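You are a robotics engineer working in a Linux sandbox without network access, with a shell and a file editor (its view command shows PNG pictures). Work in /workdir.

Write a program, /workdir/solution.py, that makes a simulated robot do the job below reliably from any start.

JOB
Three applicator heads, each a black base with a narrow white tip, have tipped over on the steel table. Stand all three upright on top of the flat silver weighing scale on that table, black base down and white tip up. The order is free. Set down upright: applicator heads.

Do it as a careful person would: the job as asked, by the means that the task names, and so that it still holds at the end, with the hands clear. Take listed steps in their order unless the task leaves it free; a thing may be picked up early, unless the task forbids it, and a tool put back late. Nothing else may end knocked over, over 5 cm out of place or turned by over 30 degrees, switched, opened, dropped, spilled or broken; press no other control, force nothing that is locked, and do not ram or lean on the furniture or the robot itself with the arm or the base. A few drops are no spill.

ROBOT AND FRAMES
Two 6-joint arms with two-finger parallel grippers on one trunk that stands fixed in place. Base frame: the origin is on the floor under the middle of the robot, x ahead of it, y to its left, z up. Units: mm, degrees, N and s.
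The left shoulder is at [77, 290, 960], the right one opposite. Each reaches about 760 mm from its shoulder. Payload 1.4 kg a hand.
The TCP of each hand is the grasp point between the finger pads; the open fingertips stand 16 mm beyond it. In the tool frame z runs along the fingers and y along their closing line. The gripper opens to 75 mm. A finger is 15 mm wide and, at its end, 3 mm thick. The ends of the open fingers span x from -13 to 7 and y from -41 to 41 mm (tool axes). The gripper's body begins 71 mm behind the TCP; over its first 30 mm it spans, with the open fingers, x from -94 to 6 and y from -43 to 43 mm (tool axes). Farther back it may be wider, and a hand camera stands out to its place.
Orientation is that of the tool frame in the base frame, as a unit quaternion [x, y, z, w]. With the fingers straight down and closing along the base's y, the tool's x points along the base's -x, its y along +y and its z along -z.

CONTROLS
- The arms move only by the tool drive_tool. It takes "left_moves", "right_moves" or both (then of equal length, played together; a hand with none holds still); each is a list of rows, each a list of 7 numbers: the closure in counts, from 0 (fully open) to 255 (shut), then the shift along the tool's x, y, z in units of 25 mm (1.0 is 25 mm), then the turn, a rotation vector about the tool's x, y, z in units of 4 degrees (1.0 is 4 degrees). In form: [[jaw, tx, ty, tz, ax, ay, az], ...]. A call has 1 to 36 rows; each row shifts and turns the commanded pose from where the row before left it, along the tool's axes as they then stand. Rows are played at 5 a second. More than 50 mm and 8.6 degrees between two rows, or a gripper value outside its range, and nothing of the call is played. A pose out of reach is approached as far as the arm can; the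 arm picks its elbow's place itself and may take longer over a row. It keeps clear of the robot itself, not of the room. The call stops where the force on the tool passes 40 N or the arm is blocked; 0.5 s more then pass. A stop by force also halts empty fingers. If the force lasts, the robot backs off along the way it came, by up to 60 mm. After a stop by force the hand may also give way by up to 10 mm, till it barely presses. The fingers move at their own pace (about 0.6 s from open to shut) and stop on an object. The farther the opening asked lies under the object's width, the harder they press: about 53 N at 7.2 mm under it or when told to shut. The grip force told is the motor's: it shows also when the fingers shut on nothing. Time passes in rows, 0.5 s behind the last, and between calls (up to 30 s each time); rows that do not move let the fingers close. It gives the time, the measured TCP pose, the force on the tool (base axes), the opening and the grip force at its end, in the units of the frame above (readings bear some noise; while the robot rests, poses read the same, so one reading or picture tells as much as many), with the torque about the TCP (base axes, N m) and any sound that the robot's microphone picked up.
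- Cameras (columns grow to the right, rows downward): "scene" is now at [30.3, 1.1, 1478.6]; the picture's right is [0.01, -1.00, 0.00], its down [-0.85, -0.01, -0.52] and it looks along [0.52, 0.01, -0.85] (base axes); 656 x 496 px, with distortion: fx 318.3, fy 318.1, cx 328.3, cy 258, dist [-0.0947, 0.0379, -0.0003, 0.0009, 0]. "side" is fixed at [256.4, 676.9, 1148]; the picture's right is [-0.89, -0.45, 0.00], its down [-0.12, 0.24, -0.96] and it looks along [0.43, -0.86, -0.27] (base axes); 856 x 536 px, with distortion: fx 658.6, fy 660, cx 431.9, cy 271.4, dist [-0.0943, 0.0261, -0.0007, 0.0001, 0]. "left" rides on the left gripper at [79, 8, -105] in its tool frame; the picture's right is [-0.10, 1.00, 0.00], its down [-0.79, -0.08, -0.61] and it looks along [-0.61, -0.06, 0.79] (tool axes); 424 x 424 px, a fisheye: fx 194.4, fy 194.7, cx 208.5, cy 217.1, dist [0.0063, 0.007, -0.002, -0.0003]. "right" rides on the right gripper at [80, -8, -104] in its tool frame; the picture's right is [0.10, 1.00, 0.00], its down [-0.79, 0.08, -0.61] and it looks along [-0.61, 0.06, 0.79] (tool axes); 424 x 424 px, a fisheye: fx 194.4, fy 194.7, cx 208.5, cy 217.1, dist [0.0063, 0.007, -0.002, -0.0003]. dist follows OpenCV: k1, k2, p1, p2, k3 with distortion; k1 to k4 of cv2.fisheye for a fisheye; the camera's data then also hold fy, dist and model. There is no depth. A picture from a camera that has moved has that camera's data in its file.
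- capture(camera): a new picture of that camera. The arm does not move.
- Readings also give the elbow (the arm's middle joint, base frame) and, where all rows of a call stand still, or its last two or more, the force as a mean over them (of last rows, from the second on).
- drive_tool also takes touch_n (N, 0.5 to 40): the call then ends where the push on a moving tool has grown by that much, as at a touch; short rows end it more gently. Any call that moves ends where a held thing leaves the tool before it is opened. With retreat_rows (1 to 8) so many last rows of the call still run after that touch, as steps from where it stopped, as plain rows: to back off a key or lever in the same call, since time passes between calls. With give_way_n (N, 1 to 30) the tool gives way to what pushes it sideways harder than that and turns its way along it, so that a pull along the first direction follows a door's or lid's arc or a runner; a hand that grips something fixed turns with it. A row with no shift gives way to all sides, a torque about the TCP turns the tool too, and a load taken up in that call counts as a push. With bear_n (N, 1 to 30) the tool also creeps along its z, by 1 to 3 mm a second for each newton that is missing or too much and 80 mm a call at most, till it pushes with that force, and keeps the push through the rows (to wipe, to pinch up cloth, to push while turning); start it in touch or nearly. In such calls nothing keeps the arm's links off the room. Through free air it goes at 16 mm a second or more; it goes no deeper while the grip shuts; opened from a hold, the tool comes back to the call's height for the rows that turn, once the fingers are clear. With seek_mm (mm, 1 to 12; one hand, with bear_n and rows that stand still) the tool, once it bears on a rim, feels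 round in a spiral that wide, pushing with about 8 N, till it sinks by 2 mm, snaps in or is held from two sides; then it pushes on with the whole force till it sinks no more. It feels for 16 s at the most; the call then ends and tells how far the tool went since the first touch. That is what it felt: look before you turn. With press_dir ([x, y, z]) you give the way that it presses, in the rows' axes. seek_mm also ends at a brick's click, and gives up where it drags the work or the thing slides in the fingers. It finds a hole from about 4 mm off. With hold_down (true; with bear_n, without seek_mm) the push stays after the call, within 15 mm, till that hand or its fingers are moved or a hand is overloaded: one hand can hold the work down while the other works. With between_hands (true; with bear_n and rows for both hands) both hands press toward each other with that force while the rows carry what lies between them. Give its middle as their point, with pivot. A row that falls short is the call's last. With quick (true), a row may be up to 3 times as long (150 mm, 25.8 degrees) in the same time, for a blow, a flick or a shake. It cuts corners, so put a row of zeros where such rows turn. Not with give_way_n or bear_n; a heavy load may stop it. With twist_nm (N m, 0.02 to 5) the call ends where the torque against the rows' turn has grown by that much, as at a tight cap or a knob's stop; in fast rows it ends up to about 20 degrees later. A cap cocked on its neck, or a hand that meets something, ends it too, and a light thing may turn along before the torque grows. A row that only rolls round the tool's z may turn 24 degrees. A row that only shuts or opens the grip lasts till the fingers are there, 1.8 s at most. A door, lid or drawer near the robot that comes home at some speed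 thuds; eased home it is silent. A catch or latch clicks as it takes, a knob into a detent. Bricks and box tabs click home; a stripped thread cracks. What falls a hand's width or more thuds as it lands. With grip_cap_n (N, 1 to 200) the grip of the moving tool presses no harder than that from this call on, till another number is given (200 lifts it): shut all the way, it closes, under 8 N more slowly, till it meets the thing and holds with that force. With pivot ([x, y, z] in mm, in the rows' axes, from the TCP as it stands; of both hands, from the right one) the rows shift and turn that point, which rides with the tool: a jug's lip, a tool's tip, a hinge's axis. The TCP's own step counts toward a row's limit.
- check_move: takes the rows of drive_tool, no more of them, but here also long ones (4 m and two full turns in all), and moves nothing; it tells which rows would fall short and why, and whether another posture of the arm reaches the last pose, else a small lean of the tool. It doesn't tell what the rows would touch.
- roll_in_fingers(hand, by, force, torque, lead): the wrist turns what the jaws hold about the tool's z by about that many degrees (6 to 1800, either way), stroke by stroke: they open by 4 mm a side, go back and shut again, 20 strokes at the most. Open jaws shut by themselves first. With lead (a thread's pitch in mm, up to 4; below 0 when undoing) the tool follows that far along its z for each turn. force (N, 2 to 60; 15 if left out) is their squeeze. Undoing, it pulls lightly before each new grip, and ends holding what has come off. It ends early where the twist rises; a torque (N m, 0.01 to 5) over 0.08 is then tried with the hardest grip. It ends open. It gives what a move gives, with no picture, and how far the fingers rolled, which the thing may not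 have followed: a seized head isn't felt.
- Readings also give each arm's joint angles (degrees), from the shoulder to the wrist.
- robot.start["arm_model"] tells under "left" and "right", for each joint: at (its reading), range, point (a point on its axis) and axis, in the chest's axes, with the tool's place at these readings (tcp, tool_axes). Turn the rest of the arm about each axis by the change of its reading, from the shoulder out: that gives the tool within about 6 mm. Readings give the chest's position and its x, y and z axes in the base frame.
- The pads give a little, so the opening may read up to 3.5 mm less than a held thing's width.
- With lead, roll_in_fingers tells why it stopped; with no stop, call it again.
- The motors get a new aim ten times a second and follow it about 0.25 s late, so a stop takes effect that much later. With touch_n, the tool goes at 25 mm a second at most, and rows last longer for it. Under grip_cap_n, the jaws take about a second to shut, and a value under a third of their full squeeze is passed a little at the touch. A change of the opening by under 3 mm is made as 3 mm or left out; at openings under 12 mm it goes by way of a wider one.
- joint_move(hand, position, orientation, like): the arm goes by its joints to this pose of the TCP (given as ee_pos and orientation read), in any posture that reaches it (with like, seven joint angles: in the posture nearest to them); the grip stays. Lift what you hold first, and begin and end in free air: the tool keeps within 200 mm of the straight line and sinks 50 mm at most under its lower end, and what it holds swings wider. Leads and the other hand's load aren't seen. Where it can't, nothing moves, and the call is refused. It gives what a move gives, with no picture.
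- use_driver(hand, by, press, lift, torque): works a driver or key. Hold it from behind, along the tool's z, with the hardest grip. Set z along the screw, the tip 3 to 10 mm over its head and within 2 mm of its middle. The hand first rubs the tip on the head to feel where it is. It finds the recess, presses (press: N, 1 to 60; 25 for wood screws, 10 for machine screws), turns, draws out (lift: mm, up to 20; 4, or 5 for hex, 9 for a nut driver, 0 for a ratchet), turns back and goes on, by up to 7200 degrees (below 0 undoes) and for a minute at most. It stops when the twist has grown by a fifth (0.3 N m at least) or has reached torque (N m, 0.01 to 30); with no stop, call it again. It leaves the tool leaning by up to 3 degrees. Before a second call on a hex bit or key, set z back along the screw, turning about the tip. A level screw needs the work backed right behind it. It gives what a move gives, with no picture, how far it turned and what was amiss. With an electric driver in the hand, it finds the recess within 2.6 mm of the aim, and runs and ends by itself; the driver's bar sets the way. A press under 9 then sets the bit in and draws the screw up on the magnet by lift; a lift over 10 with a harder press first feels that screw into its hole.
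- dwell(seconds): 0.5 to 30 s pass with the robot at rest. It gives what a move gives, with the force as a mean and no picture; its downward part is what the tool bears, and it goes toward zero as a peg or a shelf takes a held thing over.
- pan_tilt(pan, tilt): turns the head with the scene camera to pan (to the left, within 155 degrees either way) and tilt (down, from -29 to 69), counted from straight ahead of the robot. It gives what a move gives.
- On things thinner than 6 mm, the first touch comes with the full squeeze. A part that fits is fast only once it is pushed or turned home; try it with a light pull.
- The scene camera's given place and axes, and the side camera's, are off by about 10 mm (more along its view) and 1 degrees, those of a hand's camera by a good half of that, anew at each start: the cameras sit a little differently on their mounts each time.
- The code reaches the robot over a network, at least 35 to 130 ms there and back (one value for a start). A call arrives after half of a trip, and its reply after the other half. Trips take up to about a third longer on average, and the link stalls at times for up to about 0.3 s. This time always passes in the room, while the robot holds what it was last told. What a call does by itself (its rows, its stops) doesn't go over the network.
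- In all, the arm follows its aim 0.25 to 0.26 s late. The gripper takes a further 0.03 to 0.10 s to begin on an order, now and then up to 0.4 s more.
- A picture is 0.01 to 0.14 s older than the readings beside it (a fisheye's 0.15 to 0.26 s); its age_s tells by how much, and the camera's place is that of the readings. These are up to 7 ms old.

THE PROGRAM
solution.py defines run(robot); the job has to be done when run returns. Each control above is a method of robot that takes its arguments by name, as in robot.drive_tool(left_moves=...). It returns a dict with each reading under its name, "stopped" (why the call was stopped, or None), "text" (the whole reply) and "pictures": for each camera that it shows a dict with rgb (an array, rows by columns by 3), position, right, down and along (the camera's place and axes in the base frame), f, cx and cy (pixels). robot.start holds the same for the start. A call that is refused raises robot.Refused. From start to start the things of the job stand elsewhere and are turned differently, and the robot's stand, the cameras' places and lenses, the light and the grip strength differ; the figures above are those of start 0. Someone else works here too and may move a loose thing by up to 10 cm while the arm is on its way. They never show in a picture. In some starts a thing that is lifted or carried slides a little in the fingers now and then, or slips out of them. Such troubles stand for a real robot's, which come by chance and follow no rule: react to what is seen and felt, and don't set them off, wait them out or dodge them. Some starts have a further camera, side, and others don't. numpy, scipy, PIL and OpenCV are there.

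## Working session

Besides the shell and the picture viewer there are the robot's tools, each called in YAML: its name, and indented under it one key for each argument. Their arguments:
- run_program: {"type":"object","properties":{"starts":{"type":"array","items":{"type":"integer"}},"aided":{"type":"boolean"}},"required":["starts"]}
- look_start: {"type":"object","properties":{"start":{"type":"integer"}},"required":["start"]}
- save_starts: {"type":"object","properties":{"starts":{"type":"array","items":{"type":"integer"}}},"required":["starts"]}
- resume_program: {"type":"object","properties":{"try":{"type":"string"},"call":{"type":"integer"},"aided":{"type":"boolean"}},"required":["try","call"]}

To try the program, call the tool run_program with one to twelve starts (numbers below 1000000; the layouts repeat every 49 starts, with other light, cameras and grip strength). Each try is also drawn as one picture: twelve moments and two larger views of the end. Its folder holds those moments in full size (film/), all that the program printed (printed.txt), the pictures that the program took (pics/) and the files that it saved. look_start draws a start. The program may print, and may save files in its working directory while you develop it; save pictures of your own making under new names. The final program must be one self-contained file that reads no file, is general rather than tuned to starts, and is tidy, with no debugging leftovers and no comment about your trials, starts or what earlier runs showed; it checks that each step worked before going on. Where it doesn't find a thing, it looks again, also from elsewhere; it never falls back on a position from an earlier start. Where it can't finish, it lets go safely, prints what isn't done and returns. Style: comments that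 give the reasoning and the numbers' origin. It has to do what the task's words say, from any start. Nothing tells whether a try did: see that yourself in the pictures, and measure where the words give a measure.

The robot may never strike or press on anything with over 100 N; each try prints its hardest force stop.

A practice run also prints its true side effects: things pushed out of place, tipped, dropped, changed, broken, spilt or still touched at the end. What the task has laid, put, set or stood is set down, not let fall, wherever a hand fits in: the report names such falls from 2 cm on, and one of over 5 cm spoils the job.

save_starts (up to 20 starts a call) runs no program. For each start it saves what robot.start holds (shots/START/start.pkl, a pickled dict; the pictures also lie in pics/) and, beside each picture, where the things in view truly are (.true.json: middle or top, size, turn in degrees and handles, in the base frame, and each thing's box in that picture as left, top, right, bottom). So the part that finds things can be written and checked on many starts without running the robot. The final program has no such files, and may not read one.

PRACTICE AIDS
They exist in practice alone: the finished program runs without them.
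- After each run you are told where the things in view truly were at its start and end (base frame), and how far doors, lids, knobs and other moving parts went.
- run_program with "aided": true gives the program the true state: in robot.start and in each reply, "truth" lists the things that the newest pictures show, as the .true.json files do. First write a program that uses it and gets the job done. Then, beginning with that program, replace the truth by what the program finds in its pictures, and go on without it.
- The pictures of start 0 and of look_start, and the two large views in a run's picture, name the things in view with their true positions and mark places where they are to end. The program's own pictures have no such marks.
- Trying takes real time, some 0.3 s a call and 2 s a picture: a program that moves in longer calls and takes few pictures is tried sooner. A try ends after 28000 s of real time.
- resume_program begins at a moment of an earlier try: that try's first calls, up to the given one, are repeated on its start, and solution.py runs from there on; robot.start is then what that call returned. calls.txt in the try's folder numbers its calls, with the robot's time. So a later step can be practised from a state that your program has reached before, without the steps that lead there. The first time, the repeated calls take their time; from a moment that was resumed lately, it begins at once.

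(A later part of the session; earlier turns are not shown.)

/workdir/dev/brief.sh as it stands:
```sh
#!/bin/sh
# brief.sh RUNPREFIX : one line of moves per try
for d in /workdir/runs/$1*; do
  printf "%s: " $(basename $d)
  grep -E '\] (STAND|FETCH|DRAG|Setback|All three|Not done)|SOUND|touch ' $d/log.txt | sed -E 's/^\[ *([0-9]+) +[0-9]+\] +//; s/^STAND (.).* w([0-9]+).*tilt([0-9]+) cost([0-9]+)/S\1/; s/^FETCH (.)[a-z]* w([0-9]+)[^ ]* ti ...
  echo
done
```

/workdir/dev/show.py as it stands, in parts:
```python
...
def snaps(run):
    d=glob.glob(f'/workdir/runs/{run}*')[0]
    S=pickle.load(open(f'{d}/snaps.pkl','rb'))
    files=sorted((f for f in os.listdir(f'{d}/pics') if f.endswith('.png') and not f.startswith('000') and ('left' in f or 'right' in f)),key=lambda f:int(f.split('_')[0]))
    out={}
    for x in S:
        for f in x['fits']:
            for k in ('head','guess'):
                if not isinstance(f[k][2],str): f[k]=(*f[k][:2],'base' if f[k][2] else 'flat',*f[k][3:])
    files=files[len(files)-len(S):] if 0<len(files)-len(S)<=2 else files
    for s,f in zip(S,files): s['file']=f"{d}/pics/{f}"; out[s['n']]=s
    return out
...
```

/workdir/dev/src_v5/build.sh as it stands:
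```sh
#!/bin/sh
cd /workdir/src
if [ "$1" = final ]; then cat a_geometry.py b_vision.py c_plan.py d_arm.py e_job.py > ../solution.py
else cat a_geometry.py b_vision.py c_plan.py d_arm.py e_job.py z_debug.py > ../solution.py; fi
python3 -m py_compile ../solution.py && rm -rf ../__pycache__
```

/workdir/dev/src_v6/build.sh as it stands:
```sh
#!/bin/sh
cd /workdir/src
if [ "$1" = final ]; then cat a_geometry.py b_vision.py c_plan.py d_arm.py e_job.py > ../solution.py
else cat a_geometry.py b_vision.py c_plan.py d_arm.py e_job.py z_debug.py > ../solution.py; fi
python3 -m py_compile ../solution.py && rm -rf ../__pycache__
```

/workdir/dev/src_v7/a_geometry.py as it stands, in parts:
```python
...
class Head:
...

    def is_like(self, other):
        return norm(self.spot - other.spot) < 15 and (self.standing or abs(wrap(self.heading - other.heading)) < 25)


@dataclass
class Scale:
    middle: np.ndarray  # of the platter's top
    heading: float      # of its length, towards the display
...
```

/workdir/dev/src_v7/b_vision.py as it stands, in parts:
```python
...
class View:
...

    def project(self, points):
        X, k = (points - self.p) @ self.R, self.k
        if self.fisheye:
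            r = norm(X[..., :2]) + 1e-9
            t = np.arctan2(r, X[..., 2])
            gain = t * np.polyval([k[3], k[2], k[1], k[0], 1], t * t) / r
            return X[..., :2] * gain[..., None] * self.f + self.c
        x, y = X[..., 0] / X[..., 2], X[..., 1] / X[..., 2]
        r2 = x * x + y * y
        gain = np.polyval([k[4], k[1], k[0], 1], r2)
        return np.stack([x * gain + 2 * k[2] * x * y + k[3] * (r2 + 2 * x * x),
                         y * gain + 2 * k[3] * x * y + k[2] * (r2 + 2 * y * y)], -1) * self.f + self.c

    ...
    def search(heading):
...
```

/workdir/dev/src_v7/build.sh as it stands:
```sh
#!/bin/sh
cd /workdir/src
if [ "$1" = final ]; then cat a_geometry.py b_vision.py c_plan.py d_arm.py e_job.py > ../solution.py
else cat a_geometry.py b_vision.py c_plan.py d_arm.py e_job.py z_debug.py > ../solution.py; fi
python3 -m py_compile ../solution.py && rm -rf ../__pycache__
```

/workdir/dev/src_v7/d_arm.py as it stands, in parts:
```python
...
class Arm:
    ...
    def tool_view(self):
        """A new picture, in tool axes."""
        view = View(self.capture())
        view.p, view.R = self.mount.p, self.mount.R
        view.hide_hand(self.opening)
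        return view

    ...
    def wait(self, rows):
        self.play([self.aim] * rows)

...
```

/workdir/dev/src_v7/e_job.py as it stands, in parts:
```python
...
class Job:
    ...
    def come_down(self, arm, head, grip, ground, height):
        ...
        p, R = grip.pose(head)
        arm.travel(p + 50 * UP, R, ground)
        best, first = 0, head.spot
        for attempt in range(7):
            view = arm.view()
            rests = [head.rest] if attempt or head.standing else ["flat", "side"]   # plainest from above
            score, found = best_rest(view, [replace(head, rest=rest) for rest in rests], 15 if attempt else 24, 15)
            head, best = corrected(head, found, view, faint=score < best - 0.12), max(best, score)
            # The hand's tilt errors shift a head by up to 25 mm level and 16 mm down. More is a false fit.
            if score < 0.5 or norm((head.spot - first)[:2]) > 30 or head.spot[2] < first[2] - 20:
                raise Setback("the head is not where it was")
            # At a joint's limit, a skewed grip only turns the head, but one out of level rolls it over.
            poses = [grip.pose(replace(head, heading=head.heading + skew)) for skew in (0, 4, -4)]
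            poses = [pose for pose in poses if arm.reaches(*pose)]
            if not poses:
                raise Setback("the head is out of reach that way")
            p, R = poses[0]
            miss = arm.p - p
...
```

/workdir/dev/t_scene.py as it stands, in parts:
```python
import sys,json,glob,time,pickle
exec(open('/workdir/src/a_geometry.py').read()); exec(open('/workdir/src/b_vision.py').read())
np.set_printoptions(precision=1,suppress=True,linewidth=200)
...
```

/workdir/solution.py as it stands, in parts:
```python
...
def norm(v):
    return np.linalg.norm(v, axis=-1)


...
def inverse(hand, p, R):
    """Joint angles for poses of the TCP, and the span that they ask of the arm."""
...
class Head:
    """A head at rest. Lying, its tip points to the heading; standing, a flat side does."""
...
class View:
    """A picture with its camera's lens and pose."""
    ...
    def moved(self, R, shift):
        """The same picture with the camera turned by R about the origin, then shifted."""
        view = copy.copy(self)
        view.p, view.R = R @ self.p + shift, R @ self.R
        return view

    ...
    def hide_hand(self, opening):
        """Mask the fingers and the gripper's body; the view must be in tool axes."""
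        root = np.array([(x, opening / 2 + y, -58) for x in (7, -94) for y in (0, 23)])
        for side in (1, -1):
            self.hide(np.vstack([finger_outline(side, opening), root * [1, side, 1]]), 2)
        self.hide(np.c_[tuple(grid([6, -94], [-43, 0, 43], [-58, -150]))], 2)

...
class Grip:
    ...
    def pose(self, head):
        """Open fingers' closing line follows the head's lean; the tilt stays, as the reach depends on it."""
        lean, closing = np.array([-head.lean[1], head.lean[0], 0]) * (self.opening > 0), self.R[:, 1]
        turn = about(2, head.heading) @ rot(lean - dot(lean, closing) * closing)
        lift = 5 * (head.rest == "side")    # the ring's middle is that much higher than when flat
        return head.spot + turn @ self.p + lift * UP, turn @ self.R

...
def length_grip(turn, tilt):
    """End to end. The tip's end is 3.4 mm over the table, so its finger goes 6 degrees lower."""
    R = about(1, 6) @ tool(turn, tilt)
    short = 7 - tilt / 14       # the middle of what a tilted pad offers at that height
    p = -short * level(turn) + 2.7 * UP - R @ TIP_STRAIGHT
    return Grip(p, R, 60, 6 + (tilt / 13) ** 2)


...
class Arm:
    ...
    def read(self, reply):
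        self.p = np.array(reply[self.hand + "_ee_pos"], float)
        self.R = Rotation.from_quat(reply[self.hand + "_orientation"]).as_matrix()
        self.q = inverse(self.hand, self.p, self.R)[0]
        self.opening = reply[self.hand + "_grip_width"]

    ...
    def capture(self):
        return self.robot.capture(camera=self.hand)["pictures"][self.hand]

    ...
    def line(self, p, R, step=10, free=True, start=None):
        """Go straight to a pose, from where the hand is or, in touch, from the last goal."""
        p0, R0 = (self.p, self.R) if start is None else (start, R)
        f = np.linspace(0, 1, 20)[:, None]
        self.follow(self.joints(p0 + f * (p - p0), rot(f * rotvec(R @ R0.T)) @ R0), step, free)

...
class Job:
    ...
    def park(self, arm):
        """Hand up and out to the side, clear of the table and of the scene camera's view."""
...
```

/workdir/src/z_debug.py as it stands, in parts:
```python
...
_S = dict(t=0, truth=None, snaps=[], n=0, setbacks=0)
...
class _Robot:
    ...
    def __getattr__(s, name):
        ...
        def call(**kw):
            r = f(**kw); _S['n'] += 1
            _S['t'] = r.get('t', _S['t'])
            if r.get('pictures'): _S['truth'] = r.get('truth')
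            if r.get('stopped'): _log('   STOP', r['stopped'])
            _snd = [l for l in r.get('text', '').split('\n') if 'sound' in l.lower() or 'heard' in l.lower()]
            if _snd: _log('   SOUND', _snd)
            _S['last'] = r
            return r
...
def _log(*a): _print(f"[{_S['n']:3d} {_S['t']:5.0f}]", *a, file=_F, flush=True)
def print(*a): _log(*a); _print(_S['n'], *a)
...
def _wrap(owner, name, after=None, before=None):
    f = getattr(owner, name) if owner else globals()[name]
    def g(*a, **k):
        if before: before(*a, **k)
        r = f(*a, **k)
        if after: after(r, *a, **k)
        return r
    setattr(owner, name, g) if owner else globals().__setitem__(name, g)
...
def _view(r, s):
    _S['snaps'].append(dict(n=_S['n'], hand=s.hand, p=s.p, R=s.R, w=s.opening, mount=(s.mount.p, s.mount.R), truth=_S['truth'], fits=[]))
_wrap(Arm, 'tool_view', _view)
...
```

```bash
cd /workdir; cat > dev/z_stretch.py <<'E'

def run(robot):
    robot = _Robot(robot)
    job = Job(robot)
    for arm in job.arms.values(): job.park(arm)
    arm = job.arms['right']
    R = length_grip(90, 34).pose(Head(np.zeros(3), -88.0))[1]
    nominal = arm.R.T @ (np.array(arm.capture()['position']) - arm.p)
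    N = View(arm.capture()).moved(arm.R.T, -arm.R.T @ arm.p)
    t = [t for t in robot.start['truth'] if t['name'] == 'applicator head' and t['centre'][1] < 0]
    c = min(t, key=lambda t: t['centre'][0])['centre']
    st = dict(h=None)
    def go(span, z=880):
        xs = np.arange(450, 700, 0.1)
        sp = inverse('right', np.c_[xs, 0 * xs + c[1], 0 * xs + z], R)[1]
        p = np.array([xs[np.argmin(abs(sp - span))], c[1], z])
        arm.line(p, R, 30 if norm(p - arm.p) > 100 else 10)
        pics = [arm.capture() for i in range(36)]
        _log(f'span {span}')
        out = []
        for pic in pics[::2]:
            v = View(pic); Rr = v.R @ N.R.T; pr = v.p - Rr @ N.p
            v.p, v.R = arm.mount.p, arm.mount.R; v.hide_hand(0); v = v.moved(Rr, pr)
            if st['h'] is None: st['h'] = _mh(v, Head(np.array([c[0], c[1], 800.]), -88.0), 48, 0)[1]
            sc, g = _mh(v, st['h'], 42, 0)
            out.append((pr[2] - p[2], st['h'].spot[2] - g.spot[2], st['h'].spot[0] - g.spot[0]))
        out = np.round(out).astype(int)
        _log('  read z', *out[:, 0]); _log('  true-read z', *out[:, 1]); _log('  true-read x', *out[:, 2])
        arm.read(robot.dwell(seconds=0.5))
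    for span in (480, 509, 490, 507, 470): go(span)
E
sed -i 's/^_wrap(None, .match_head., _fit)/_mh = match_head\n&/' src/z_debug.py; src/build.sh; cat dev/z_stretch.py >> solution.py
```

```text
(no output)
```

run_program:
  starts: [524508,500977,511764]
  aided: true

```text
start 524508: the program ran to its end; ended at 40 s after 194 calls; force stops 0; side effects: none; picture: runs/037_start524508/film.png
truly, at the start (base frame, mm): applicator head middle [650.0, -132.0, 807.0], turned 0.0 degrees; parts scale middle [713.0, 31.0, 809.0], turned 8.0 degrees; applicator head middle [680.0, 188.0, 807.0], turned 0.0 degrees; applicator head middle [750.0, -132.0, 807.0], turned 0.0 degrees
truly, at the end (base frame, mm): applicator head middle [650.0, -132.0, 807.0], turned 0.0 degrees; parts scale middle [713.0, 31.0, 809.0], turned 8.0 degrees; applicator head middle [680.0, 188.0, 807.0], turned 0.0 degrees; applicator head middle [750.0, -132.0, 807.0], turned 0.0 degrees; parts scale tare button middle [779.0, -47.0, 819.0], slid to -0.0 (shut 0.0, open 2.0); rubber stamp middle [910.0, 20.0, 839.0], turned 0.0 degrees; batch card middle [950.0, -150.0, 800.0], turned 0.0 degrees; empty tray middle [756.0, -480.0, 807.0], turned -90.0 degrees; spray bottle middle [996.0, 20.0, 935.0], turned -90.0 degrees; ink pad middle [910.0, 180.0, 808.0], turned 0.0 degrees
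truly, parts that move: parts scale tare button slides from 0 (shut) to 2 (open) mm: -0 at the start, -0 to -0 on the way, -0 at the end; spray bottle trigger turns from 0 (shut) to 20 (open) degrees: -0 at the start, -0 to -0 on the way, -0 at the end

start 500977: the program ran to its end; ended at 40 s after 194 calls; force stops 0; side effects: none; picture: runs/037_start500977/film.png
truly, at the start (base frame, mm): applicator head middle [650.0, -182.0, 807.0], turned 0.0 degrees; parts scale middle [689.0, -19.0, 809.0], turned -69.0 degrees; applicator head middle [680.0, 138.0, 807.0], turned 0.0 degrees; applicator head middle [750.0, -182.0, 807.0], turned 0.0 degrees; parts scale tare button middle [629.0, -101.0, 819.0], slid to -0.0 (shut 0.0, open 2.0)
truly, at the end (base frame, mm): applicator head middle [650.0, -182.0, 807.0], turned 0.0 degrees; parts scale middle [689.0, -19.0, 809.0], turned -69.0 degrees; applicator head middle [680.0, 138.0, 807.0], turned 0.0 degrees; applicator head middle [750.0, -182.0, 807.0], turned 0.0 degrees; parts scale tare button middle [629.0, -101.0, 819.0], slid to -0.0 (shut 0.0, open 2.0); rubber stamp middle [910.0, -30.0, 839.0], turned 0.0 degrees; batch card middle [950.0, -200.0, 800.0], turned 0.0 degrees; empty tray middle [756.0, -530.0, 807.0], turned -90.0 degrees; spray bottle middle [996.0, -30.0, 935.0], turned -90.0 degrees; ink pad middle [910.0, 130.0, 808.0], turned 0.0 degrees
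truly, parts that move: parts scale tare button slides from 0 (shut) to 2 (open) mm: -0 at the start, -0 to -0 on the way, -0 at the end; spray bottle trigger turns from 0 (shut) to 20 (open) degrees: -0 at the start, -0 to -0 on the way, -0 at the end

start 511764: the program ran to its end; ended at 42 s after 194 calls; force stops 0; side effects: none; picture: runs/037_start511764/film.png
truly, at the start (base frame, mm): applicator head middle [650.0, -182.0, 807.0], turned 0.0 degrees; parts scale middle [695.0, -20.0, 809.0], turned 74.0 degrees; applicator head middle [680.0, 138.0, 807.0], turned 0.0 degrees; applicator head middle [750.0, -182.0, 807.0], turned 0.0 degrees
truly, at the end (base frame, mm): applicator head middle [650.0, -182.0, 807.0], turned 0.0 degrees; parts scale middle [695.0, -20.0, 809.0], turned 74.0 degrees; applicator head middle [680.0, 138.0, 807.0], turned 0.0 degrees; applicator head middle [750.0, -182.0, 807.0], turned 0.0 degrees; parts scale tare button middle [793.0, 9.0, 819.0], slid to -0.0 (shut 0.0, open 2.0); rubber stamp middle [910.0, -30.0, 839.0], turned 0.0 degrees; batch card middle [950.0, -200.0, 800.0], turned 0.0 degrees; empty tray middle [756.0, -530.0, 807.0], turned -90.0 degrees; spray bottle middle [996.0, -30.0, 935.0], turned -90.0 degrees; ink pad middle [910.0, 130.0, 808.0], turned 0.0 degrees
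truly, parts that move: parts scale tare button slides from 0 (shut) to 2 (open) mm: -0 at the start, -0 to -0 on the way, -0 at the end; spray bottle trigger turns from 0 (shut) to 20 (open) degrees: -0 at the start, -0 to -0 on the way, -0 at the end
```

```bash
cd /workdir; for d in runs/037*; do echo $d; cut -c12- $d/log.txt | grep -v err; sed -n '7p;42p' $d/calls.txt | tr '\n' ';'; done
```

```text
runs/037_start500977
 span 480
   read z -1 -1 -1 -1 -1 -1 -1 -1 -1 -1 -1 -1 -1 -1 -1 -1 -1 -1
   true-read z 0 1 0 0 0 -1 -1 -1 0 -1 0 0 -1 0 0 -1 0 0
   true-read x 0 0 0 0 0 0 0 0 0 0 0 0 0 0 0 0 0 0
 span 509
   read z -1 -1 -1 -1 -1 -1 -1 -1 -1 -1 -1 -1 -1 -1 -1 -1 -1 -1
   true-read z -1 -1 -1 -1 -1 -1 -1 -1 0 -1 -1 -1 0 0 0 0 0 -1
   true-read x -2 -2 -2 -2 -2 -2 -2 -2 -2 -2 -2 -2 -2 -2 -2 -2 -2 -2
 span 490
   read z -5 -5 -5 -5 -5 -5 -5 -5 -5 -5 -5 -5 -5 -5 -5 -5 -5 -5
   true-read z -1 -1 -1 -1 -1 -1 -1 -1 -1 -1 -1 -1 -1 -1 -1 -1 -1 -1
   true-read x 0 0 -1 -1 -1 0 0 0 0 0 0 0 0 0 0 0 -1 0
 span 507
   read z -4 -4 -4 -4 -4 -4 -4 -4 -4 -4 -4 -4 -4 -4 -4 -4 -4 -4
   true-read z -2 -1 -1 -1 -1 0 -1 -1 -1 -1 -1 -1 -1 -1 -1 -1 -1 -1
   true-read x -2 -2 -2 -1 -2 -2 -1 -1 -2 -2 -1 -2 -2 -2 -2 -2 -2 -2
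 span 470
   read z -2 -2 -2 -2 -2 -2 -2 -2 -2 -2 -2 -2 -2 -2 -2 -2 -2 -2
   true-read z -2 -2 -2 -2 -2 -2 -2 -2 -2 -2 -2 -2 -2 -2 -2 -2 -2 -2
   true-read x -1 -1 -1 0 -1 -1 -1 -1 0 -1 -1 -1 -1 -1 0 0 0 0
7 12.6 s capture;42 16.5 s dwell;runs/037_start511764
 span 480
   read z -2 -2 -2 -2 -2 -2 -2 -2 -2 -2 -2 -2 -2 -2 -2 -2 -2 -2
   true-read z 0 0 0 0 0 0 0 0 0 0 0 -1 0 0 0 0 0 0
   true-read x 0 0 0 0 0 0 1 0 0 1 1 1 1 1 1 1 1 1
 span 509
   read z -1 -1 -1 -1 -1 -1 -1 -1 -1 -1 -1 -1 -1 -1 -1 -1 -1 -1
   true-read z 0 0 0 0 -1 -1 -1 -1 -1 -1 -1 -1 -1 -1 -1 -1 -1 -1
   true-read x 0 0 0 0 0 1 1 0 1 1 1 1 1 1 1 0 1 0
 span 490
   read z -5 -5 -5 -5 -5 -5 -5 -5 -5 -5 -5 -5 -5 -5 -5 -5 -5 -5
   true-read z -2 -2 -2 -2 -2 -2 -2 -2 -2 -2 -2 -2 -2 -2 -2 -2 -2 -2
   true-read x 1 1 1 1 1 1 1 1 1 1 1 1 1 1 1 1 1 1
 span 507
   read z -4 -4 -4 -4 -4 -4 -4 -4 -4 -4 -4 -4 -4 -4 -4 -4 -4 -4
   true-read z 2 -1 -1 -1 -1 -1 -1 -1 -1 -1 -1 -1 -1 -1 -1 -1 -1 -1
   true-read x 1 0 0 0 0 0 0 0 0 0 0 0 0 0 0 0 0 0
 span 470
   read z -4 -4 -4 -4 -4 -4 -4 -4 -4 -4 -4 -4 -4 -4 -4 -4 -4 -4
   true-read z -2 -2 -2 -2 -2 -2 -2 -2 -2 -2 -2 -2 -1 -1 -1 -1 -1 -1
   true-read x 0 1 1 1 0 1 0 1 0 1 1 1 0 0 0 0 0 0
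7 11.6 s capture;42 16.1 s dwell;runs/037_start524508
 span 480
   read z -2 -2 -2 -2 -2 -2 -2 -2 -2 -2 -2 -2 -2 -2 -2 -2 -2 -2
   true-read z 0 0 0 0 0 0 0 0 0 0 0 0 0 0 0 0 0 0
   true-read x 0 0 0 0 0 0 0 0 0 0 0 0 0 0 0 0 0 0
      LAG [ -4.1   0.3 -17.5]
 span 509
   read z -18 -18 -17 -17 -17 -17 -17 -17 -17 -17 -19 -20 -20 -20 -20 -20 -20 -20
   true-read z 69 67 34 30 24 20 17 11 7 3 -1 -4 -7 -6 -6 -6 -6 -6
   true-read x -76 -77 28 23 18 14 9 5 0 -5 -7 -12 -13 -13 -13 -13 -13 -13
 span 490
   read z 0 1 0 0 0 0 0 2 3 3 3 3 3 3 4 4 4 4
   true-read z 19 -20 -33 -28 -22 -16 -10 -7 -4 -1 -1 -1 -1 -1 -1 -1 -1 0
   true-read x 33 -43 -29 -25 -21 -18 -12 -7 -3 -2 -2 -2 -2 -2 -2 -2 -2 -2
      LAG [ 3.6 -0.2 12.5]
 span 507
   read z 14 13 12 11 10 10 10 10 10 10 10 10 10 10 10 10 10 10
   true-read z 9 10 7 1 -4 -5 -5 -5 -4 -4 -4 -4 -4 -4 -4 -4 -4 -4
   true-read x 9 8 6 1 -4 -6 -6 -6 -6 -6 -6 -6 -6 -6 -6 -6 -6 -6
      LAG [ -5.5  -3.5 -15.1]
 span 470
   read z -14 -14 -12 -11 -11 -11 -11 -11 -11 -11 -11 -11 -11 -11 -11 -11 -11 -11
   true-read z -12 -6 -3 0 3 3 3 2 2 3 2 2 2 2 2 3 3 2
   true-read x -16 -11 -7 -4 -3 -4 -4 -3 -3 -3 -3 -3 -3 -3 -3 -3 -3 -3
7 11.8 s capture;42 15.9 s dwell;
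```

```bash
cd /workdir; python3 - <<'E'
import re,glob,numpy as np,collections
res=collections.defaultdict(list)
for d in sorted(glob.glob('runs/01[6-9]*')+glob.glob('runs/02[2-7]*')):
    try: L=open(d+'/log.txt').read().split('\n')
    except: continue
    on=False
    for l in L:
        if re.search(r'\] (STAND|FETCH|DRAG)',l): on=True; first=None; kind=l[12:18]
        if 'in place' in l or 'Setback' in l: on=False
        m=re.search(r' D(\d+) ',l)
        if m: D=int(m.group(1))
        m=re.match(r'\[ *(\d+).*fit ([\d.]+) .* d \[([^\]]*)\]',l)
        if on and m:
            n=int(m.group(1))
            if first is None: first=n
            if n>first and float(m.group(2))>0.75:
                res[d.split('start')[1]].append((np.linalg.norm(np.array(m.group(3).split(),float)),D,kind))
out=sorted(((max(v),k,len(v)) for k,v in res.items()),reverse=True)
for (m,D,kind),k,n in out[:14]: print(k,round(m,1),D,kind,n, [round(x[0]) for x in sorted(res[k],reverse=True)[:5]])
print(len(out), np.percentile([x[0] for v in res.values() for x in v],[50,90,99]))
E
cd dev; python3 - <<'E'
import glob,cv2,numpy as np
for d in sorted(glob.glob('/workdir/runs/037*')):
    fs=sorted(glob.glob(d+'/pics/*_right.png'))[3:]
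    g=[cv2.GaussianBlur(cv2.imread(f).astype(np.float32).mean(2),(0,0),1.5) for f in fs]
    print(d[-6:])
    for k in range(5):
        s=g[36*k:36*k+36]
        print('   ',*[int((np.abs(s[i+6]-s[i])>12).sum()) for i in range(0,30,2)])
E
```

```text
300039 22.6 499 STAND  14 [23, 20, 5, 4, 4]
60051 19.5 439 FETCH  23 [19, 19, 16, 16, 6]
149993 15.8 479 FETCH  32 [16, 9, 8, 7, 5]
177147 11.2 479 STAND  42 [11, 8, 6, 5, 5]
300049 11.0 510 FETCH  16 [11, 9, 5, 4, 4]
300028 10.6 479 FETCH  17 [11, 7, 6, 5, 4]
300074 10.4 511 FETCH  33 [10, 8, 7, 7, 7]
414514 9.1 459 STAND  7 [9, 2, 1, 1, 1]
248832 8.3 482 FETCH  53 [8, 8, 8, 5, 5]
70984 8.1 466 DRAG r 13 [8, 8, 6, 4, 4]
60025 7.9 468 FETCH  13 [8, 6, 4, 4, 3]
410884 7.6 465 FETCH  14 [8, 4, 4, 3, 3]
403624 7.2 460 FETCH  8 [7, 5, 5, 4, 2]
50015 7.2 472 FETCH  29 [7, 4, 4, 4, 3]
57 [1.92613603 4.05092582 9.3341571 ]
500977
    1847 92133 55959 690 61730 35163 32326 80959 99313 41 4 0 13 11 5
    787 3 1545 57077 32 114121 1919 79372 9899 7 99941 94211 0 1 785
    14 138 94781 34263 88629 20 185 0 0 2268 114689 79007 2105 59880 0
    5710 6 0 272 1 15755 89069 20 459 18 48748 130777 32333 15 120750
    0 0 2187 113411 15108 1 26310 52997 97 85 29265 57293 1 12 5
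511764
    184 362 0 0 75864 0 58924 0 0 120728 0 0 3 0 27
    0 71 81757 21328 0 126300 118446 95305 2 0 121055 98157 119489 48 166
    221 10 6814 72164 10 31 1934 20 21861 1 14832 0 21 60030 0
    9492 7246 8803 138188 60468 17220 140533 18 1 0 116240 90299 18 109442 73870
    37590 23 8542 20 5 36249 12 4 114331 3 0 8679 10 98091 41880
524508
    23 3601 72898 0 436 0 19 0 10077 0 19 30 11 0 1
    122355 32027 113497 35093 39717 115035 107846 80571 67545 35480 24483 48352 0 3 105283
    44122 59810 60060 44160 83361 42319 37186 26787 11629 80953 12461 71 123193 8822 632
    29111 36240 79159 23094 8441 82 0 23 112166 11 2226 41 6065 46 12
    48237 39079 21895 61634 119204 612 22299 97435 89911 64 831 99 63205 2187 73
```

```bash
cd /workdir/dev; python3 - <<'E'
import glob,cv2,numpy as np
def bp(f):
    g=np.log(cv2.GaussianBlur(cv2.imread(f).astype(np.float32).mean(2),(0,0),0.7)+30)
    return cv2.GaussianBlur(g,(0,0),1.5)-cv2.GaussianBlur(g,(0,0),4)
for d in sorted(glob.glob('/workdir/runs/037*')):
    fs=sorted(glob.glob(d+'/pics/*_right.png'))[3:]
    g=[bp(f) for f in fs]
    print(d[-6:])
    for k in range(5):
        s=g[36*k:36*k+36]
        print('   ',*[int((np.abs(s[i+6]-s[i])>0.04).sum()) for i in range(0,30,2)], '   max', *[round(float(np.abs(s[i+6]-s[i]).max()),2) for i in range(0,30,4)])
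E
cd ..; grep -n -B12 -A10 -E 'd \[ *-?(1[3-9]|2[0-9])\.' runs/02[23]_start300039/log.txt | grep -A14 STAND | sed -E 's/ \[\(\[.*//' | cut -c1-150 | tail -32
```

```text
500977
    1845 1952 793 66 82 109 89 121 142 100 80 82 75 64 71    max 0.14 0.13 0.06 0.06 0.08 0.08 0.07 0.1
    1776 68 59 118 138 286 117 121 99 49 96 124 62 95 92    max 0.23 0.12 0.13 0.09 0.06 0.07 0.06 0.09
    93 87 136 104 114 79 135 48 51 99 223 106 61 92 82    max 0.11 0.07 0.08 0.08 0.06 0.09 0.1 0.07
    5854 95 37 119 78 69 181 88 101 94 60 712 91 63 349    max 0.33 0.06 0.08 0.1 0.08 0.06 0.07 0.07
    35 27 74 217 77 74 102 94 46 62 79 90 50 57 86    max 0.05 0.06 0.07 0.06 0.05 0.05 0.08 0.1
511764
    12 0 3 1 33 10 21 5 6 114 11 9 9 7 6    max 0.06 0.05 0.07 0.06 0.07 0.07 0.05 0.04
    21 30 38 30 2 152 66 29 17 4 59 29 84 6 4    max 0.09 0.12 0.04 0.06 0.07 0.07 0.06 0.05
    17 30 15 20 31 29 30 35 31 22 49 32 23 45 30    max 0.07 0.06 0.07 0.1 0.09 0.1 0.07 0.07
    11454 19 36 684 43 50 998 40 20 23 65 28 41 62 40    max 0.61 0.14 0.07 0.1 0.08 0.06 0.06 0.08
    33 27 18 15 15 20 36 62 110 30 26 25 50 38 29    max 0.09 0.08 0.06 0.11 0.13 0.1 0.09 0.1
524508
    228 184 115 77 95 105 122 51 117 113 111 131 114 122 131    max 0.07 0.05 0.06 0.07 0.07 0.07 0.08 0.1
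    20890 23912 24169 23631 22824 22841 22654 24067 25455 24894 21799 11207 94 89 232    max 0.89 0.62 0.64 0.61 0.67 0.81 0.07 0.09
    28573 28670 29223 29002 29599 29188 28084 23559 13365 154 137 129 467 63 139    max 0.64 0.7 0.64 0.65 0.53 0.09 0.07 0.07
    22204 23282 23246 18313 6229 115 170 97 165 115 156 86 135 122 114    max 0.64 0.59 0.36 0.07 0.08 0.09 0.15 0.08
    28743 28426 23432 11587 511 251 193 264 322 254 234 336 239 234 300    max 0.68 0.71 0.1 0.12 0.09 0.13 0.14 0.16
183-[125   228]    grip 0 -> 43.9
--
198-[138   248] SURVEY edge 534.0 ['[661.4  51.2 818. ] h16 STANDING DONE', '[586.6 -87.8 800. ] h-97', '[677.1 206.7 800. ] h-87'] 
199-[139   253]      err [-0.7 -0.2  2.5] [-0.2  0.1 -0.2] at [ 538.4 -184.   860.8] D455 w0.0 F [-4.1 -1.8  0.2]
200-[140   253]    fit 0.82 [ 590.8 -102.   776.2] h-93 d [-3.3 -3.2 -2. ] lean [-1.6  1.3] 
201-[140   253]    fit 0.68 [595.3 -96.9 767.5] h-81 SIDE d [  1.1   1.9 -10.7] lean [ 3. -1.] 
202:[140   253]    fit 0.59 [621.5 -55.  750.3] h-96 STANDING d [ 27.4  43.8 -27.9] lean [ 3.5 -0.1] 
203-[141   253]    scale (6,) 0.94 [707.8  48.8] -82
204-[141   253]    scale (130,) 0.94 [707.8  48.8] -82
205-[141   253]   inspected right [ 590.8 -102.   776.2] h-93 offset [  4.2 -14.2 -23.8]
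206-[141   253] STAND right o56 tilt35 cost0
207-[141   253]   spot [675.3 -41.2 794.2] az23 tilt56 of 62 inset40
208-[142   260]      err [ 2.3 -1.7 -2.2] [-0.4  0.1 -0.2] at [593.9 -97.8 841.7] D510 w56.3 F [7.3 1.  0.8]
209:[143   260]    fit 0.91 [ 604.5 -101.6  786.9] h-99 d [13.6  0.4 10.7] lean [-3.4  0.2] 
210:[143   260]    fit 0.60 [ 610.4 -103.1  774.6] h-100 SIDE d [19.6 -1.1 -1.7] lean [-6.4  0.1] 
211-[144   261]      err [-0.  -0.6  8.3] [ 0.  -0.7  0.3] at [605.4 -96.4 834.9] D499 w56.3 F [-14.3  -1.6   0.1]
212:[145   261]    fit 0.78 [619.1 -96.6 803.4] h-98 d [14.6  5.  16.5] lean [-0.4  0.3] 
213-[146   263]      err [ 1.4 -0.6  3.6] [-0.  -0.3 -0.3] at [624.1 -91.7 833.2] D505 w56.3 F [ 8.9 -0.4 -0.1]
214:[147   263]    fit 0.87 [602.  -99.9 788.5] h-98 d [-19.3  -3.   -1.4] lean [-3.   0.1] 
215-[148   265]      err [ 2.2 -1.6 -3.2] [ 0.2 -0.4  0. ] at [605.1 -95.6 825. ] D499 w56.3 F [-3.   1.3 -0.9]
216-[149   265]    fit 0.81 [ 602.5 -102.   788.7] h-99 d [ 0.4 -2.1  0.2] lean [-2.2  0.2] 
217-[150   266]      err [ 4.   1.1 10.9] [ 0.3 -1.3 -0. ] at [607.4 -95.1 824.3] D496 w56.3 F [ 0.2 -0.1  1.3]
218-[151   268]      err [1.6 0.1 6.5] [ 0.  -0.9 -0.1] at [605.  -96.1 810.9] D494 w56.3 F [-3.2  0.4  0.5]
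219-[152   268]    fit 0.77 [ 601.2 -101.8  788.2] h-99 d [-1.3  0.2 -0.5] lean [-2.4  0.3] 
220-[152   268]   in place, miss [-0.3  2.9  4.6]
--
344-[238   414]    fit 0.81 [722.5  91.5 822.1] h-33 STANDING d [ 1.3  4.8 -0.1] lean [ 0.3 -1. ] 
345-[239   419]      err [-1.3  0.3  1.9] [ 0.6 -0.7  0.4] at [298.7 430.3 971.9] D327 w0.0 F [2.5 1.3 1.1]
346-[240   419]    scale () 0.92 [705.9  48.6] -82
347-[240   419] SURVEY edge 534.0 ['[661.4  51.1 818. ] h19 STANDING DONE', '[663.1 -21.5 818. ] h15 STANDING DONE', '[716.5 109.6 818. ] h-33 STANDIN
348-[240   419] All three heads stand upright on the scale.
349-[240   419] end
```

```bash
cd /workdir; python3 - <<'E'
p='src/d_arm.py'; s=open(p).read()
s=s.replace('''        """A new picture, in tool axes."""
        view = View(self.capture())
        view.p, view.R = self.mount.p, self.mount.R
''','''        """A new picture, in tool axes, taken once the hand is still.

        Near full stretch it can creep through the joints' play for 2 s after the motors have stopped.
        """
        view = View(self.capture())
        for _ in range(5):
            self.wait(1)
            before, view = view, View(self.capture())
            if view.is_like(before):
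                break
        view.p, view.R = self.mount.p, self.mount.R
''')
open(p,'w').write(s)
p='src/b_vision.py'; s=open(p).read()
s=s.replace('''    def project(self, points):
''','''    def is_like(self, other):
        """Whether the fine detail is the same, whatever the exposure. A 2 mm move changes over 3 % of it."""
        change = np.log((self.grey + 30) / (other.grey + 30))
        return np.mean(np.abs(cv2.GaussianBlur(change, (0, 0), 1.5) - cv2.GaussianBlur(change, (0, 0), 4)) > 0.04) < 0.03

    def project(self, points):
''',1)
s=s.replace('''        return np.mean(np.abs(cv2.GaussianBlur(change, (0, 0), 1.5) - cv2.GaussianBlur(change, (0, 0), 4)) > 0.04) < 0.03
''','''        detail = cv2.GaussianBlur(change, (0, 0), 1.5) - cv2.GaussianBlur(change, (0, 0), 4)
        return np.mean(np.abs(detail) > 0.04) < 0.03
''')
open(p,'w').write(s)
p='src/e_job.py'; s=open(p).read()
s=s.replace('norm((head.spot - first)[:2]) > 30 or head.spot[2] < first[2] - 20','norm((head.spot - first)[:2]) > 36 or head.spot[2] < first[2] - 24')
s=s.replace("# The hand's tilt errors shift a head by up to 25 mm level and 16 mm down. More is a false fit.","# The hand's tilt errors shift a head by up to 24 mm level and 16 mm down; half as much again is a false fit.")
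open(p,'w').write(s)
p='src/z_debug.py'; s=open(p).read()
s+='''def _still(r, s, o):
    c = np.log((s.grey + 30) / (o.grey + 30)); f = np.mean(np.abs(cv2.GaussianBlur(c, (0, 0), 1.5) - cv2.GaussianBlur(c, (0, 0), 4)) > 0.04)
    _log(f'     still {f:.3f}' + ('' if r else ' CREEP'))
_wrap(View, 'is_like', _still)
'''
s=s.replace("_S['snaps'].append(dict(n=_S['n'],","_S['snaps'].append(dict(k=_S.get('k', 0), n=_S['n'],")
s=s.replace("            r = f(**kw); _S['n'] += 1\n","            r = f(**kw); _S['n'] += 1\n            if name == 'capture' and kw['camera'] != 'scene': _S['k'] = _S.get('k', 0) + 1\n")
open(p,'w').write(s)
p='dev/show.py'; s=open(p).read()
s=s.replace("    files=files[len(files)-len(S):] if 0<len(files)-len(S)<=2 else files","    files=[files[x['k']-1] for x in S] if 'k' in S[0] else files[len(files)-len(S):] if 0<len(files)-len(S)<=2 else files")
open(p,'w').write(s)
E
src/build.sh; awk 'length>120' src/[a-e]*.py; python3 -c "
print([(n,n%49) for n in (524508,300039,60051,149993,640001,640015)]); print([n for n in range(640000,640200) if n%49 in (12,26,4)])"
```

```text
            # The hand's tilt errors shift a head by up to 24 mm level and 16 mm down; half as much again is a false fit.
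[(524508, 12), (300039, 12), (60051, 26), (149993, 4), (640001, 12), (640015, 26)]
[640001, 640015, 640042, 640050, 640064, 640091, 640099, 640113, 640140, 640148, 640162, 640189, 640197]
```

```bash
cd /workdir; sed -i "s/# The hand's tilt errors shift a head by up to 24/# Tilt errors shift a head by up to 24/" src/e_job.py; src/build.sh; awk 'length>120' src/[a-e]*.py
```

```text
(no output)
```

run_program:
  starts: [524508,640001,640015,640042,640050,640064]

```text
start 524508: the program ran to its end; ended at 495 s after 360 calls; force stops 0; side effects: none; picture: runs/038_start524508/film.png
truly, at the start (base frame, mm): applicator head middle [650.0, -132.0, 807.0], turned 0.0 degrees; parts scale middle [713.0, 31.0, 809.0], turned 8.0 degrees; applicator head middle [680.0, 188.0, 807.0], turned 0.0 degrees; applicator head middle [750.0, -132.0, 807.0], turned 0.0 degrees
truly, at the end (base frame, mm): applicator head middle [664.0, 29.0, 840.0], turned 110.0 degrees; parts scale middle [713.0, 31.0, 809.0], turned 8.0 degrees; applicator head middle [691.0, 96.0, 840.0], turned 71.0 degrees; applicator head middle [666.0, -38.0, 840.0], turned 108.0 degrees
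truly, parts that move: parts scale tare button slides from 0 (shut) to 2 (open) mm: -0 at the start, -0 to -0 on the way, -0 at the end; spray bottle trigger turns from 0 (shut) to 20 (open) degrees: -0 at the start, -0 to -0 on the way, -0 at the end; inspection lamp switch slides from 0 (shut) to 2 (open) mm: -0 at the start, -0 to -0 on the way, -0 at the end
25 Setback: the head is out of reach that way.
62 Setback: the head is out of reach that way.
360 All three heads stand upright on the scale.

start 640001: the program ran to its end; ended at 635 s after 451 calls; force stops 0; side effects: none; picture: runs/038_start640001/film.png
truly, at the start (base frame, mm): applicator head middle [650.0, -132.0, 807.0], turned 0.0 degrees; parts scale middle [713.0, 31.0, 809.0], turned 8.0 degrees; applicator head middle [680.0, 188.0, 807.0], turned 0.0 degrees; applicator head middle [750.0, -132.0, 807.0], turned 0.0 degrees
truly, at the end (base frame, mm): applicator head middle [669.0, 28.0, 840.0], turned 114.0 degrees; parts scale middle [713.0, 31.0, 809.0], turned 8.0 degrees; applicator head middle [663.0, 97.0, 840.0], turned 89.0 degrees; applicator head middle [667.0, -40.0, 840.0], turned 120.0 degrees
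truly, parts that move: parts scale tare button slides from 0 (shut) to 2 (open) mm: -0 at the start, -0 to -0 on the way, -0 at the end; spray bottle trigger turns from 0 (shut) to 20 (open) degrees: -0 at the start, -0 to -0 on the way, -0 at the end; inspection lamp switch slides from 0 (shut) to 2 (open) mm: -0 at the start, -0 to -0 on the way, -0 at the end
23 Setback: the head is out of reach that way.
48 Setback: the head is out of reach that way.
147 Setback: the fingers do not get into place.
451 All three heads stand upright on the scale.

start 640015: the program ran to its end; ended at 351 s after 257 calls; force stops 0; side effects: none; picture: runs/038_start640015/film.png
truly, at the start (base frame, mm): applicator head middle [600.0, -132.0, 807.0], turned 0.0 degrees; parts scale middle [580.0, 30.0, 809.0], turned -78.0 degrees; applicator head middle [630.0, 188.0, 807.0], turned 0.0 degrees; applicator head middle [700.0, -132.0, 807.0], turned 0.0 degrees; parts scale tare button middle [508.0, -42.0, 819.0], slid to -0.0 (shut 0.0, open 2.0)
truly, at the end (base frame, mm): applicator head middle [591.0, 53.0, 840.0], turned 104.0 degrees; parts scale middle [580.0, 30.0, 809.0], turned -78.0 degrees; applicator head middle [534.0, 61.0, 840.0], turned 70.0 degrees; applicator head middle [561.0, -8.0, 840.0], turned 106.0 degrees; empty tray middle [706.0, -480.0, 807.0], turned -90.0 degrees
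truly, parts that move: parts scale tare button slides from 0 (shut) to 2 (open) mm: -0 at the start, -0 to -0 on the way, -0 at the end; spray bottle trigger turns from 0 (shut) to 20 (open) degrees: -0 at the start, -0 to -0 on the way, -0 at the end; inspection lamp switch slides from 0 (shut) to 2 (open) mm: -0 at the start, -0 to -0 on the way, -0 at the end
257 All three heads stand upright on the scale.

start 640042: the program ran to its end; ended at 367 s after 257 calls; force stops 0; side effects: none; picture: runs/038_start640042/film.png
truly, at the start (base frame, mm): applicator head middle [600.0, -182.0, 807.0], turned 0.0 degrees; parts scale middle [669.0, -4.0, 809.0], turned 87.0 degrees; applicator head middle [630.0, 138.0, 807.0], turned 0.0 degrees; applicator head middle [700.0, -182.0, 807.0], turned 0.0 degrees
truly, at the end (base frame, mm): applicator head middle [666.0, -26.0, 840.0], turned 110.0 degrees; parts scale middle [669.0, -4.0, 809.0], turned 87.0 degrees; applicator head middle [647.0, 42.0, 840.0], turned 70.0 degrees; applicator head middle [603.0, -41.0, 840.0], turned 86.0 degrees
truly, parts that move: parts scale tare button slides from 0 (shut) to 2 (open) mm: -0 at the start, -0 to -0 on the way, -0 at the end; spray bottle trigger turns from 0 (shut) to 20 (open) degrees: -0 at the start, -0 to -0 on the way, -0 at the end; inspection lamp switch slides from 0 (shut) to 2 (open) mm: -0 at the start, -0 to -0 on the way, -0 at the end
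257 All three heads stand upright on the scale.

start 640050: the program ran to its end; ended at 563 s after 390 calls; force stops 0; side effects: none; picture: runs/038_start640050/film.png
truly, at the start (base frame, mm): applicator head middle [650.0, -132.0, 807.0], turned 0.0 degrees; parts scale middle [713.0, 31.0, 809.0], turned 8.0 degrees; applicator head middle [680.0, 188.0, 807.0], turned 0.0 degrees; applicator head middle [750.0, -132.0, 807.0], turned 0.0 degrees
truly, at the end (base frame, mm): applicator head middle [666.0, 35.0, 840.0], turned 114.0 degrees; parts scale middle [713.0, 31.0, 809.0], turned 8.0 degrees; applicator head middle [715.0, 92.0, 840.0], turned 56.0 degrees; applicator head middle [673.0, -32.0, 840.0], turned 110.0 degrees
truly, parts that move: parts scale tare button slides from 0 (shut) to 2 (open) mm: -0 at the start, -0 to -0 on the way, -0 at the end; spray bottle trigger turns from 0 (shut) to 20 (open) degrees: -0 at the start, -0 to -0 on the way, -0 at the end; inspection lamp switch slides from 0 (shut) to 2 (open) mm: -0 at the start, -0 to -0 on the way, -0 at the end
24 Setback: the head is out of reach that way.
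47 Setback: the head is out of reach that way.
58 Setback: the right hand has met something.
390 All three heads stand upright on the scale.

start 640064: the program ran to its end; ended at 366 s after 284 calls; force stops 0; side effects: none; picture: runs/038_start640064/film.png
truly, at the start (base frame, mm): applicator head middle [600.0, -132.0, 807.0], turned 0.0 degrees; parts scale middle [580.0, 30.0, 809.0], turned -78.0 degrees; applicator head middle [630.0, 188.0, 807.0], turned 0.0 degrees; applicator head middle [700.0, -132.0, 807.0], turned 0.0 degrees; parts scale tare button middle [508.0, -42.0, 819.0], slid to -0.0 (shut 0.0, open 2.0)
truly, at the end (base frame, mm): applicator head middle [590.0, 45.0, 840.0], turned 101.0 degrees; parts scale middle [580.0, 30.0, 809.0], turned -78.0 degrees; applicator head middle [536.0, 55.0, 840.0], turned 68.0 degrees; applicator head middle [553.0, -5.0, 840.0], turned 106.0 degrees; empty tray middle [706.0, -480.0, 807.0], turned -90.0 degrees
truly, parts that move: parts scale tare button slides from 0 (shut) to 2 (open) mm: -0 at the start, -0 to -0 on the way, -0 at the end; spray bottle trigger turns from 0 (shut) to 20 (open) degrees: -0 at the start, -0 to -0 on the way, -0 at the end; inspection lamp switch slides from 0 (shut) to 2 (open) mm: -0 at the start, -0 to -0 on the way, -0 at the end
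284 All three heads stand upright on the scale.
```

```bash
cd /workdir; dev/brief.sh 038; for d in runs/038*; do echo $d creep $(grep -c CREEP $d/log.txt) of $(grep -c still $d/log.txt) lag $(grep -c LAG $d/log.txt) $(grep -h still $d/log.txt | awk '{print $(NF - ($NF=="CREEP"))}' | sort -n | awk '{a[NR]=$1} END{print a[int(NR/4)],a[int(NR/2)],a[int(NR*.75)],a[int(NR*.9)]}'); done
```

```text
038_start524508: FETCH right o60 tilt34 cost13 -> [ 582.6 -104.   777.8] h-98 <the head is out of reach that way.> FETCH right o60 tilt34 cost13 -> [ 586.5 -104.   775.3] h-98 <the head is out of reach that way.> Dr42 FETCH right o60 tilt26 cost10 -> [ 584.6 -104.   777.6] h-98 (2) STAND right o56 tilt35 cost0 (1) Dr63 Dr42 STAND right o56 tilt32 cost7 (-1) Dl42 FETCH left o60 tilt26 cost10 -> [585.3 224.  796.3] h-120 (1) STAND left o56 tilt35 cost0 (9) OK 
038_start640001: FETCH right o60 tilt34 cost13 -> [ 588.3 -104.   775.4] h-98 <the head is out of reach that way.> FETCH right o60 tilt34 cost13 -> [590.9 -92.  775.6] h-98 <the head is out of reach that way.> Dr42 FETCH right o60 tilt31 cost11 -> [585.5 -92.  778.8] h-98 (2) STAND right o56 tilt35 cost0 <the fingers do not get into place.> STAND right o56 tilt35 cost0 (2) Dr63 Dr42 FETCH right o60 tilt26 cost10 -> [ 586.4 -104.   777.8] h-98 (2) FETCH right o56 tilt40 cost6 -> [ 575.2 -176.   778.1] h128 (12) STAND right o56 tilt35 cost0 (0) Dl42 FETCH left o60 tilt34 cost13 -> [587.7 296.  795.6] h-112 (-0) STAND left o56 tilt35 cost0 (7) OK 
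038_start640015: FETCH right o60 tilt31 cost11 -> [ 570.5 -116.   785.9] h-90 (0) STAND right o56 tilt32 cost3 (-0) Dr48 FETCH right o60 tilt26 cost10 -> [ 566.7 -116.   790.8] h-90 (0) STAND right o56 tilt32 cost3 (-2) FETCH left o60 tilt34 cost13 -> [580.3 296.  806. ] h-112 (1) STAND left o56 tilt35 cost0 (13) OK 
038_start640042: FETCH right o56 tilt40 cost6 -> [ 562.8 -224.   795.7] h120 (5) STAND right o56 tilt35 cost0 (3) Dr48 FETCH right o56 tilt25 cost5 -> [ 563.8 -224.   794.9] h120 (1) STAND right o56 tilt35 cost0 (3) FETCH left o60 tilt34 cost13 -> [570.5 224.  810.8] h-120 (2) STAND left o56 tilt35 cost0 (13) OK 
038_start640050: FETCH right o60 tilt34 cost13 -> [ 584.2 -104.   777. ] h-98 <the head is out of reach that way.> FETCH right o60 tilt34 cost13 -> [ 591.  -104.   772.3] h-98 <the head is out of reach that way.> Dr42 <the right hand has met something.> Dr42 FETCH right o60 tilt31 cost11 -> [ 587.3 -104.   777.1] h-98 (3) STAND right o56 tilt35 cost4 (3) Dr63 Dr42 FETCH right o60 tilt31 cost11 -> [ 590.1 -104.   773.9] h-98 (2) STAND right o56 tilt35 cost8 (5) Dl42 FETCH left o60 tilt26 cost10 -> [589.5 296.  796.9] h-112 (0) STAND left o56 tilt35 cost0 (11) OK 
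038_start640064: FETCH right o60 tilt31 cost11 -> [ 564.9 -104.   786.5] h-90 (1) STAND right o56 tilt35 cost0 (3) Dr48 FETCH right o56 tilt40 cost2 -> [ 559.3 -104.   783.6] h-90 (4) STAND right o56 tilt35 cost0 (1) FETCH left o60 tilt34 cost13 -> [575.6 284.  806.9] h-112 (3) STAND left o56 tilt35 cost0 (12) OK 
runs/038_start524508 creep 7 of 58 lag 6 0.000 0.001 0.002 0.094
runs/038_start640001 creep 4 of 68 lag 7 0.000 0.000 0.001 0.002
runs/038_start640015 creep 0 of 33 lag 0 0.000 0.000 0.000 0.001
runs/038_start640042 creep 2 of 35 lag 1 0.000 0.001 0.001 0.002
runs/038_start640050 creep 8 of 61 lag 4 0.000 0.001 0.002 0.034
runs/038_start640064 creep 2 of 40 lag 0 0.000 0.001 0.001 0.002
```

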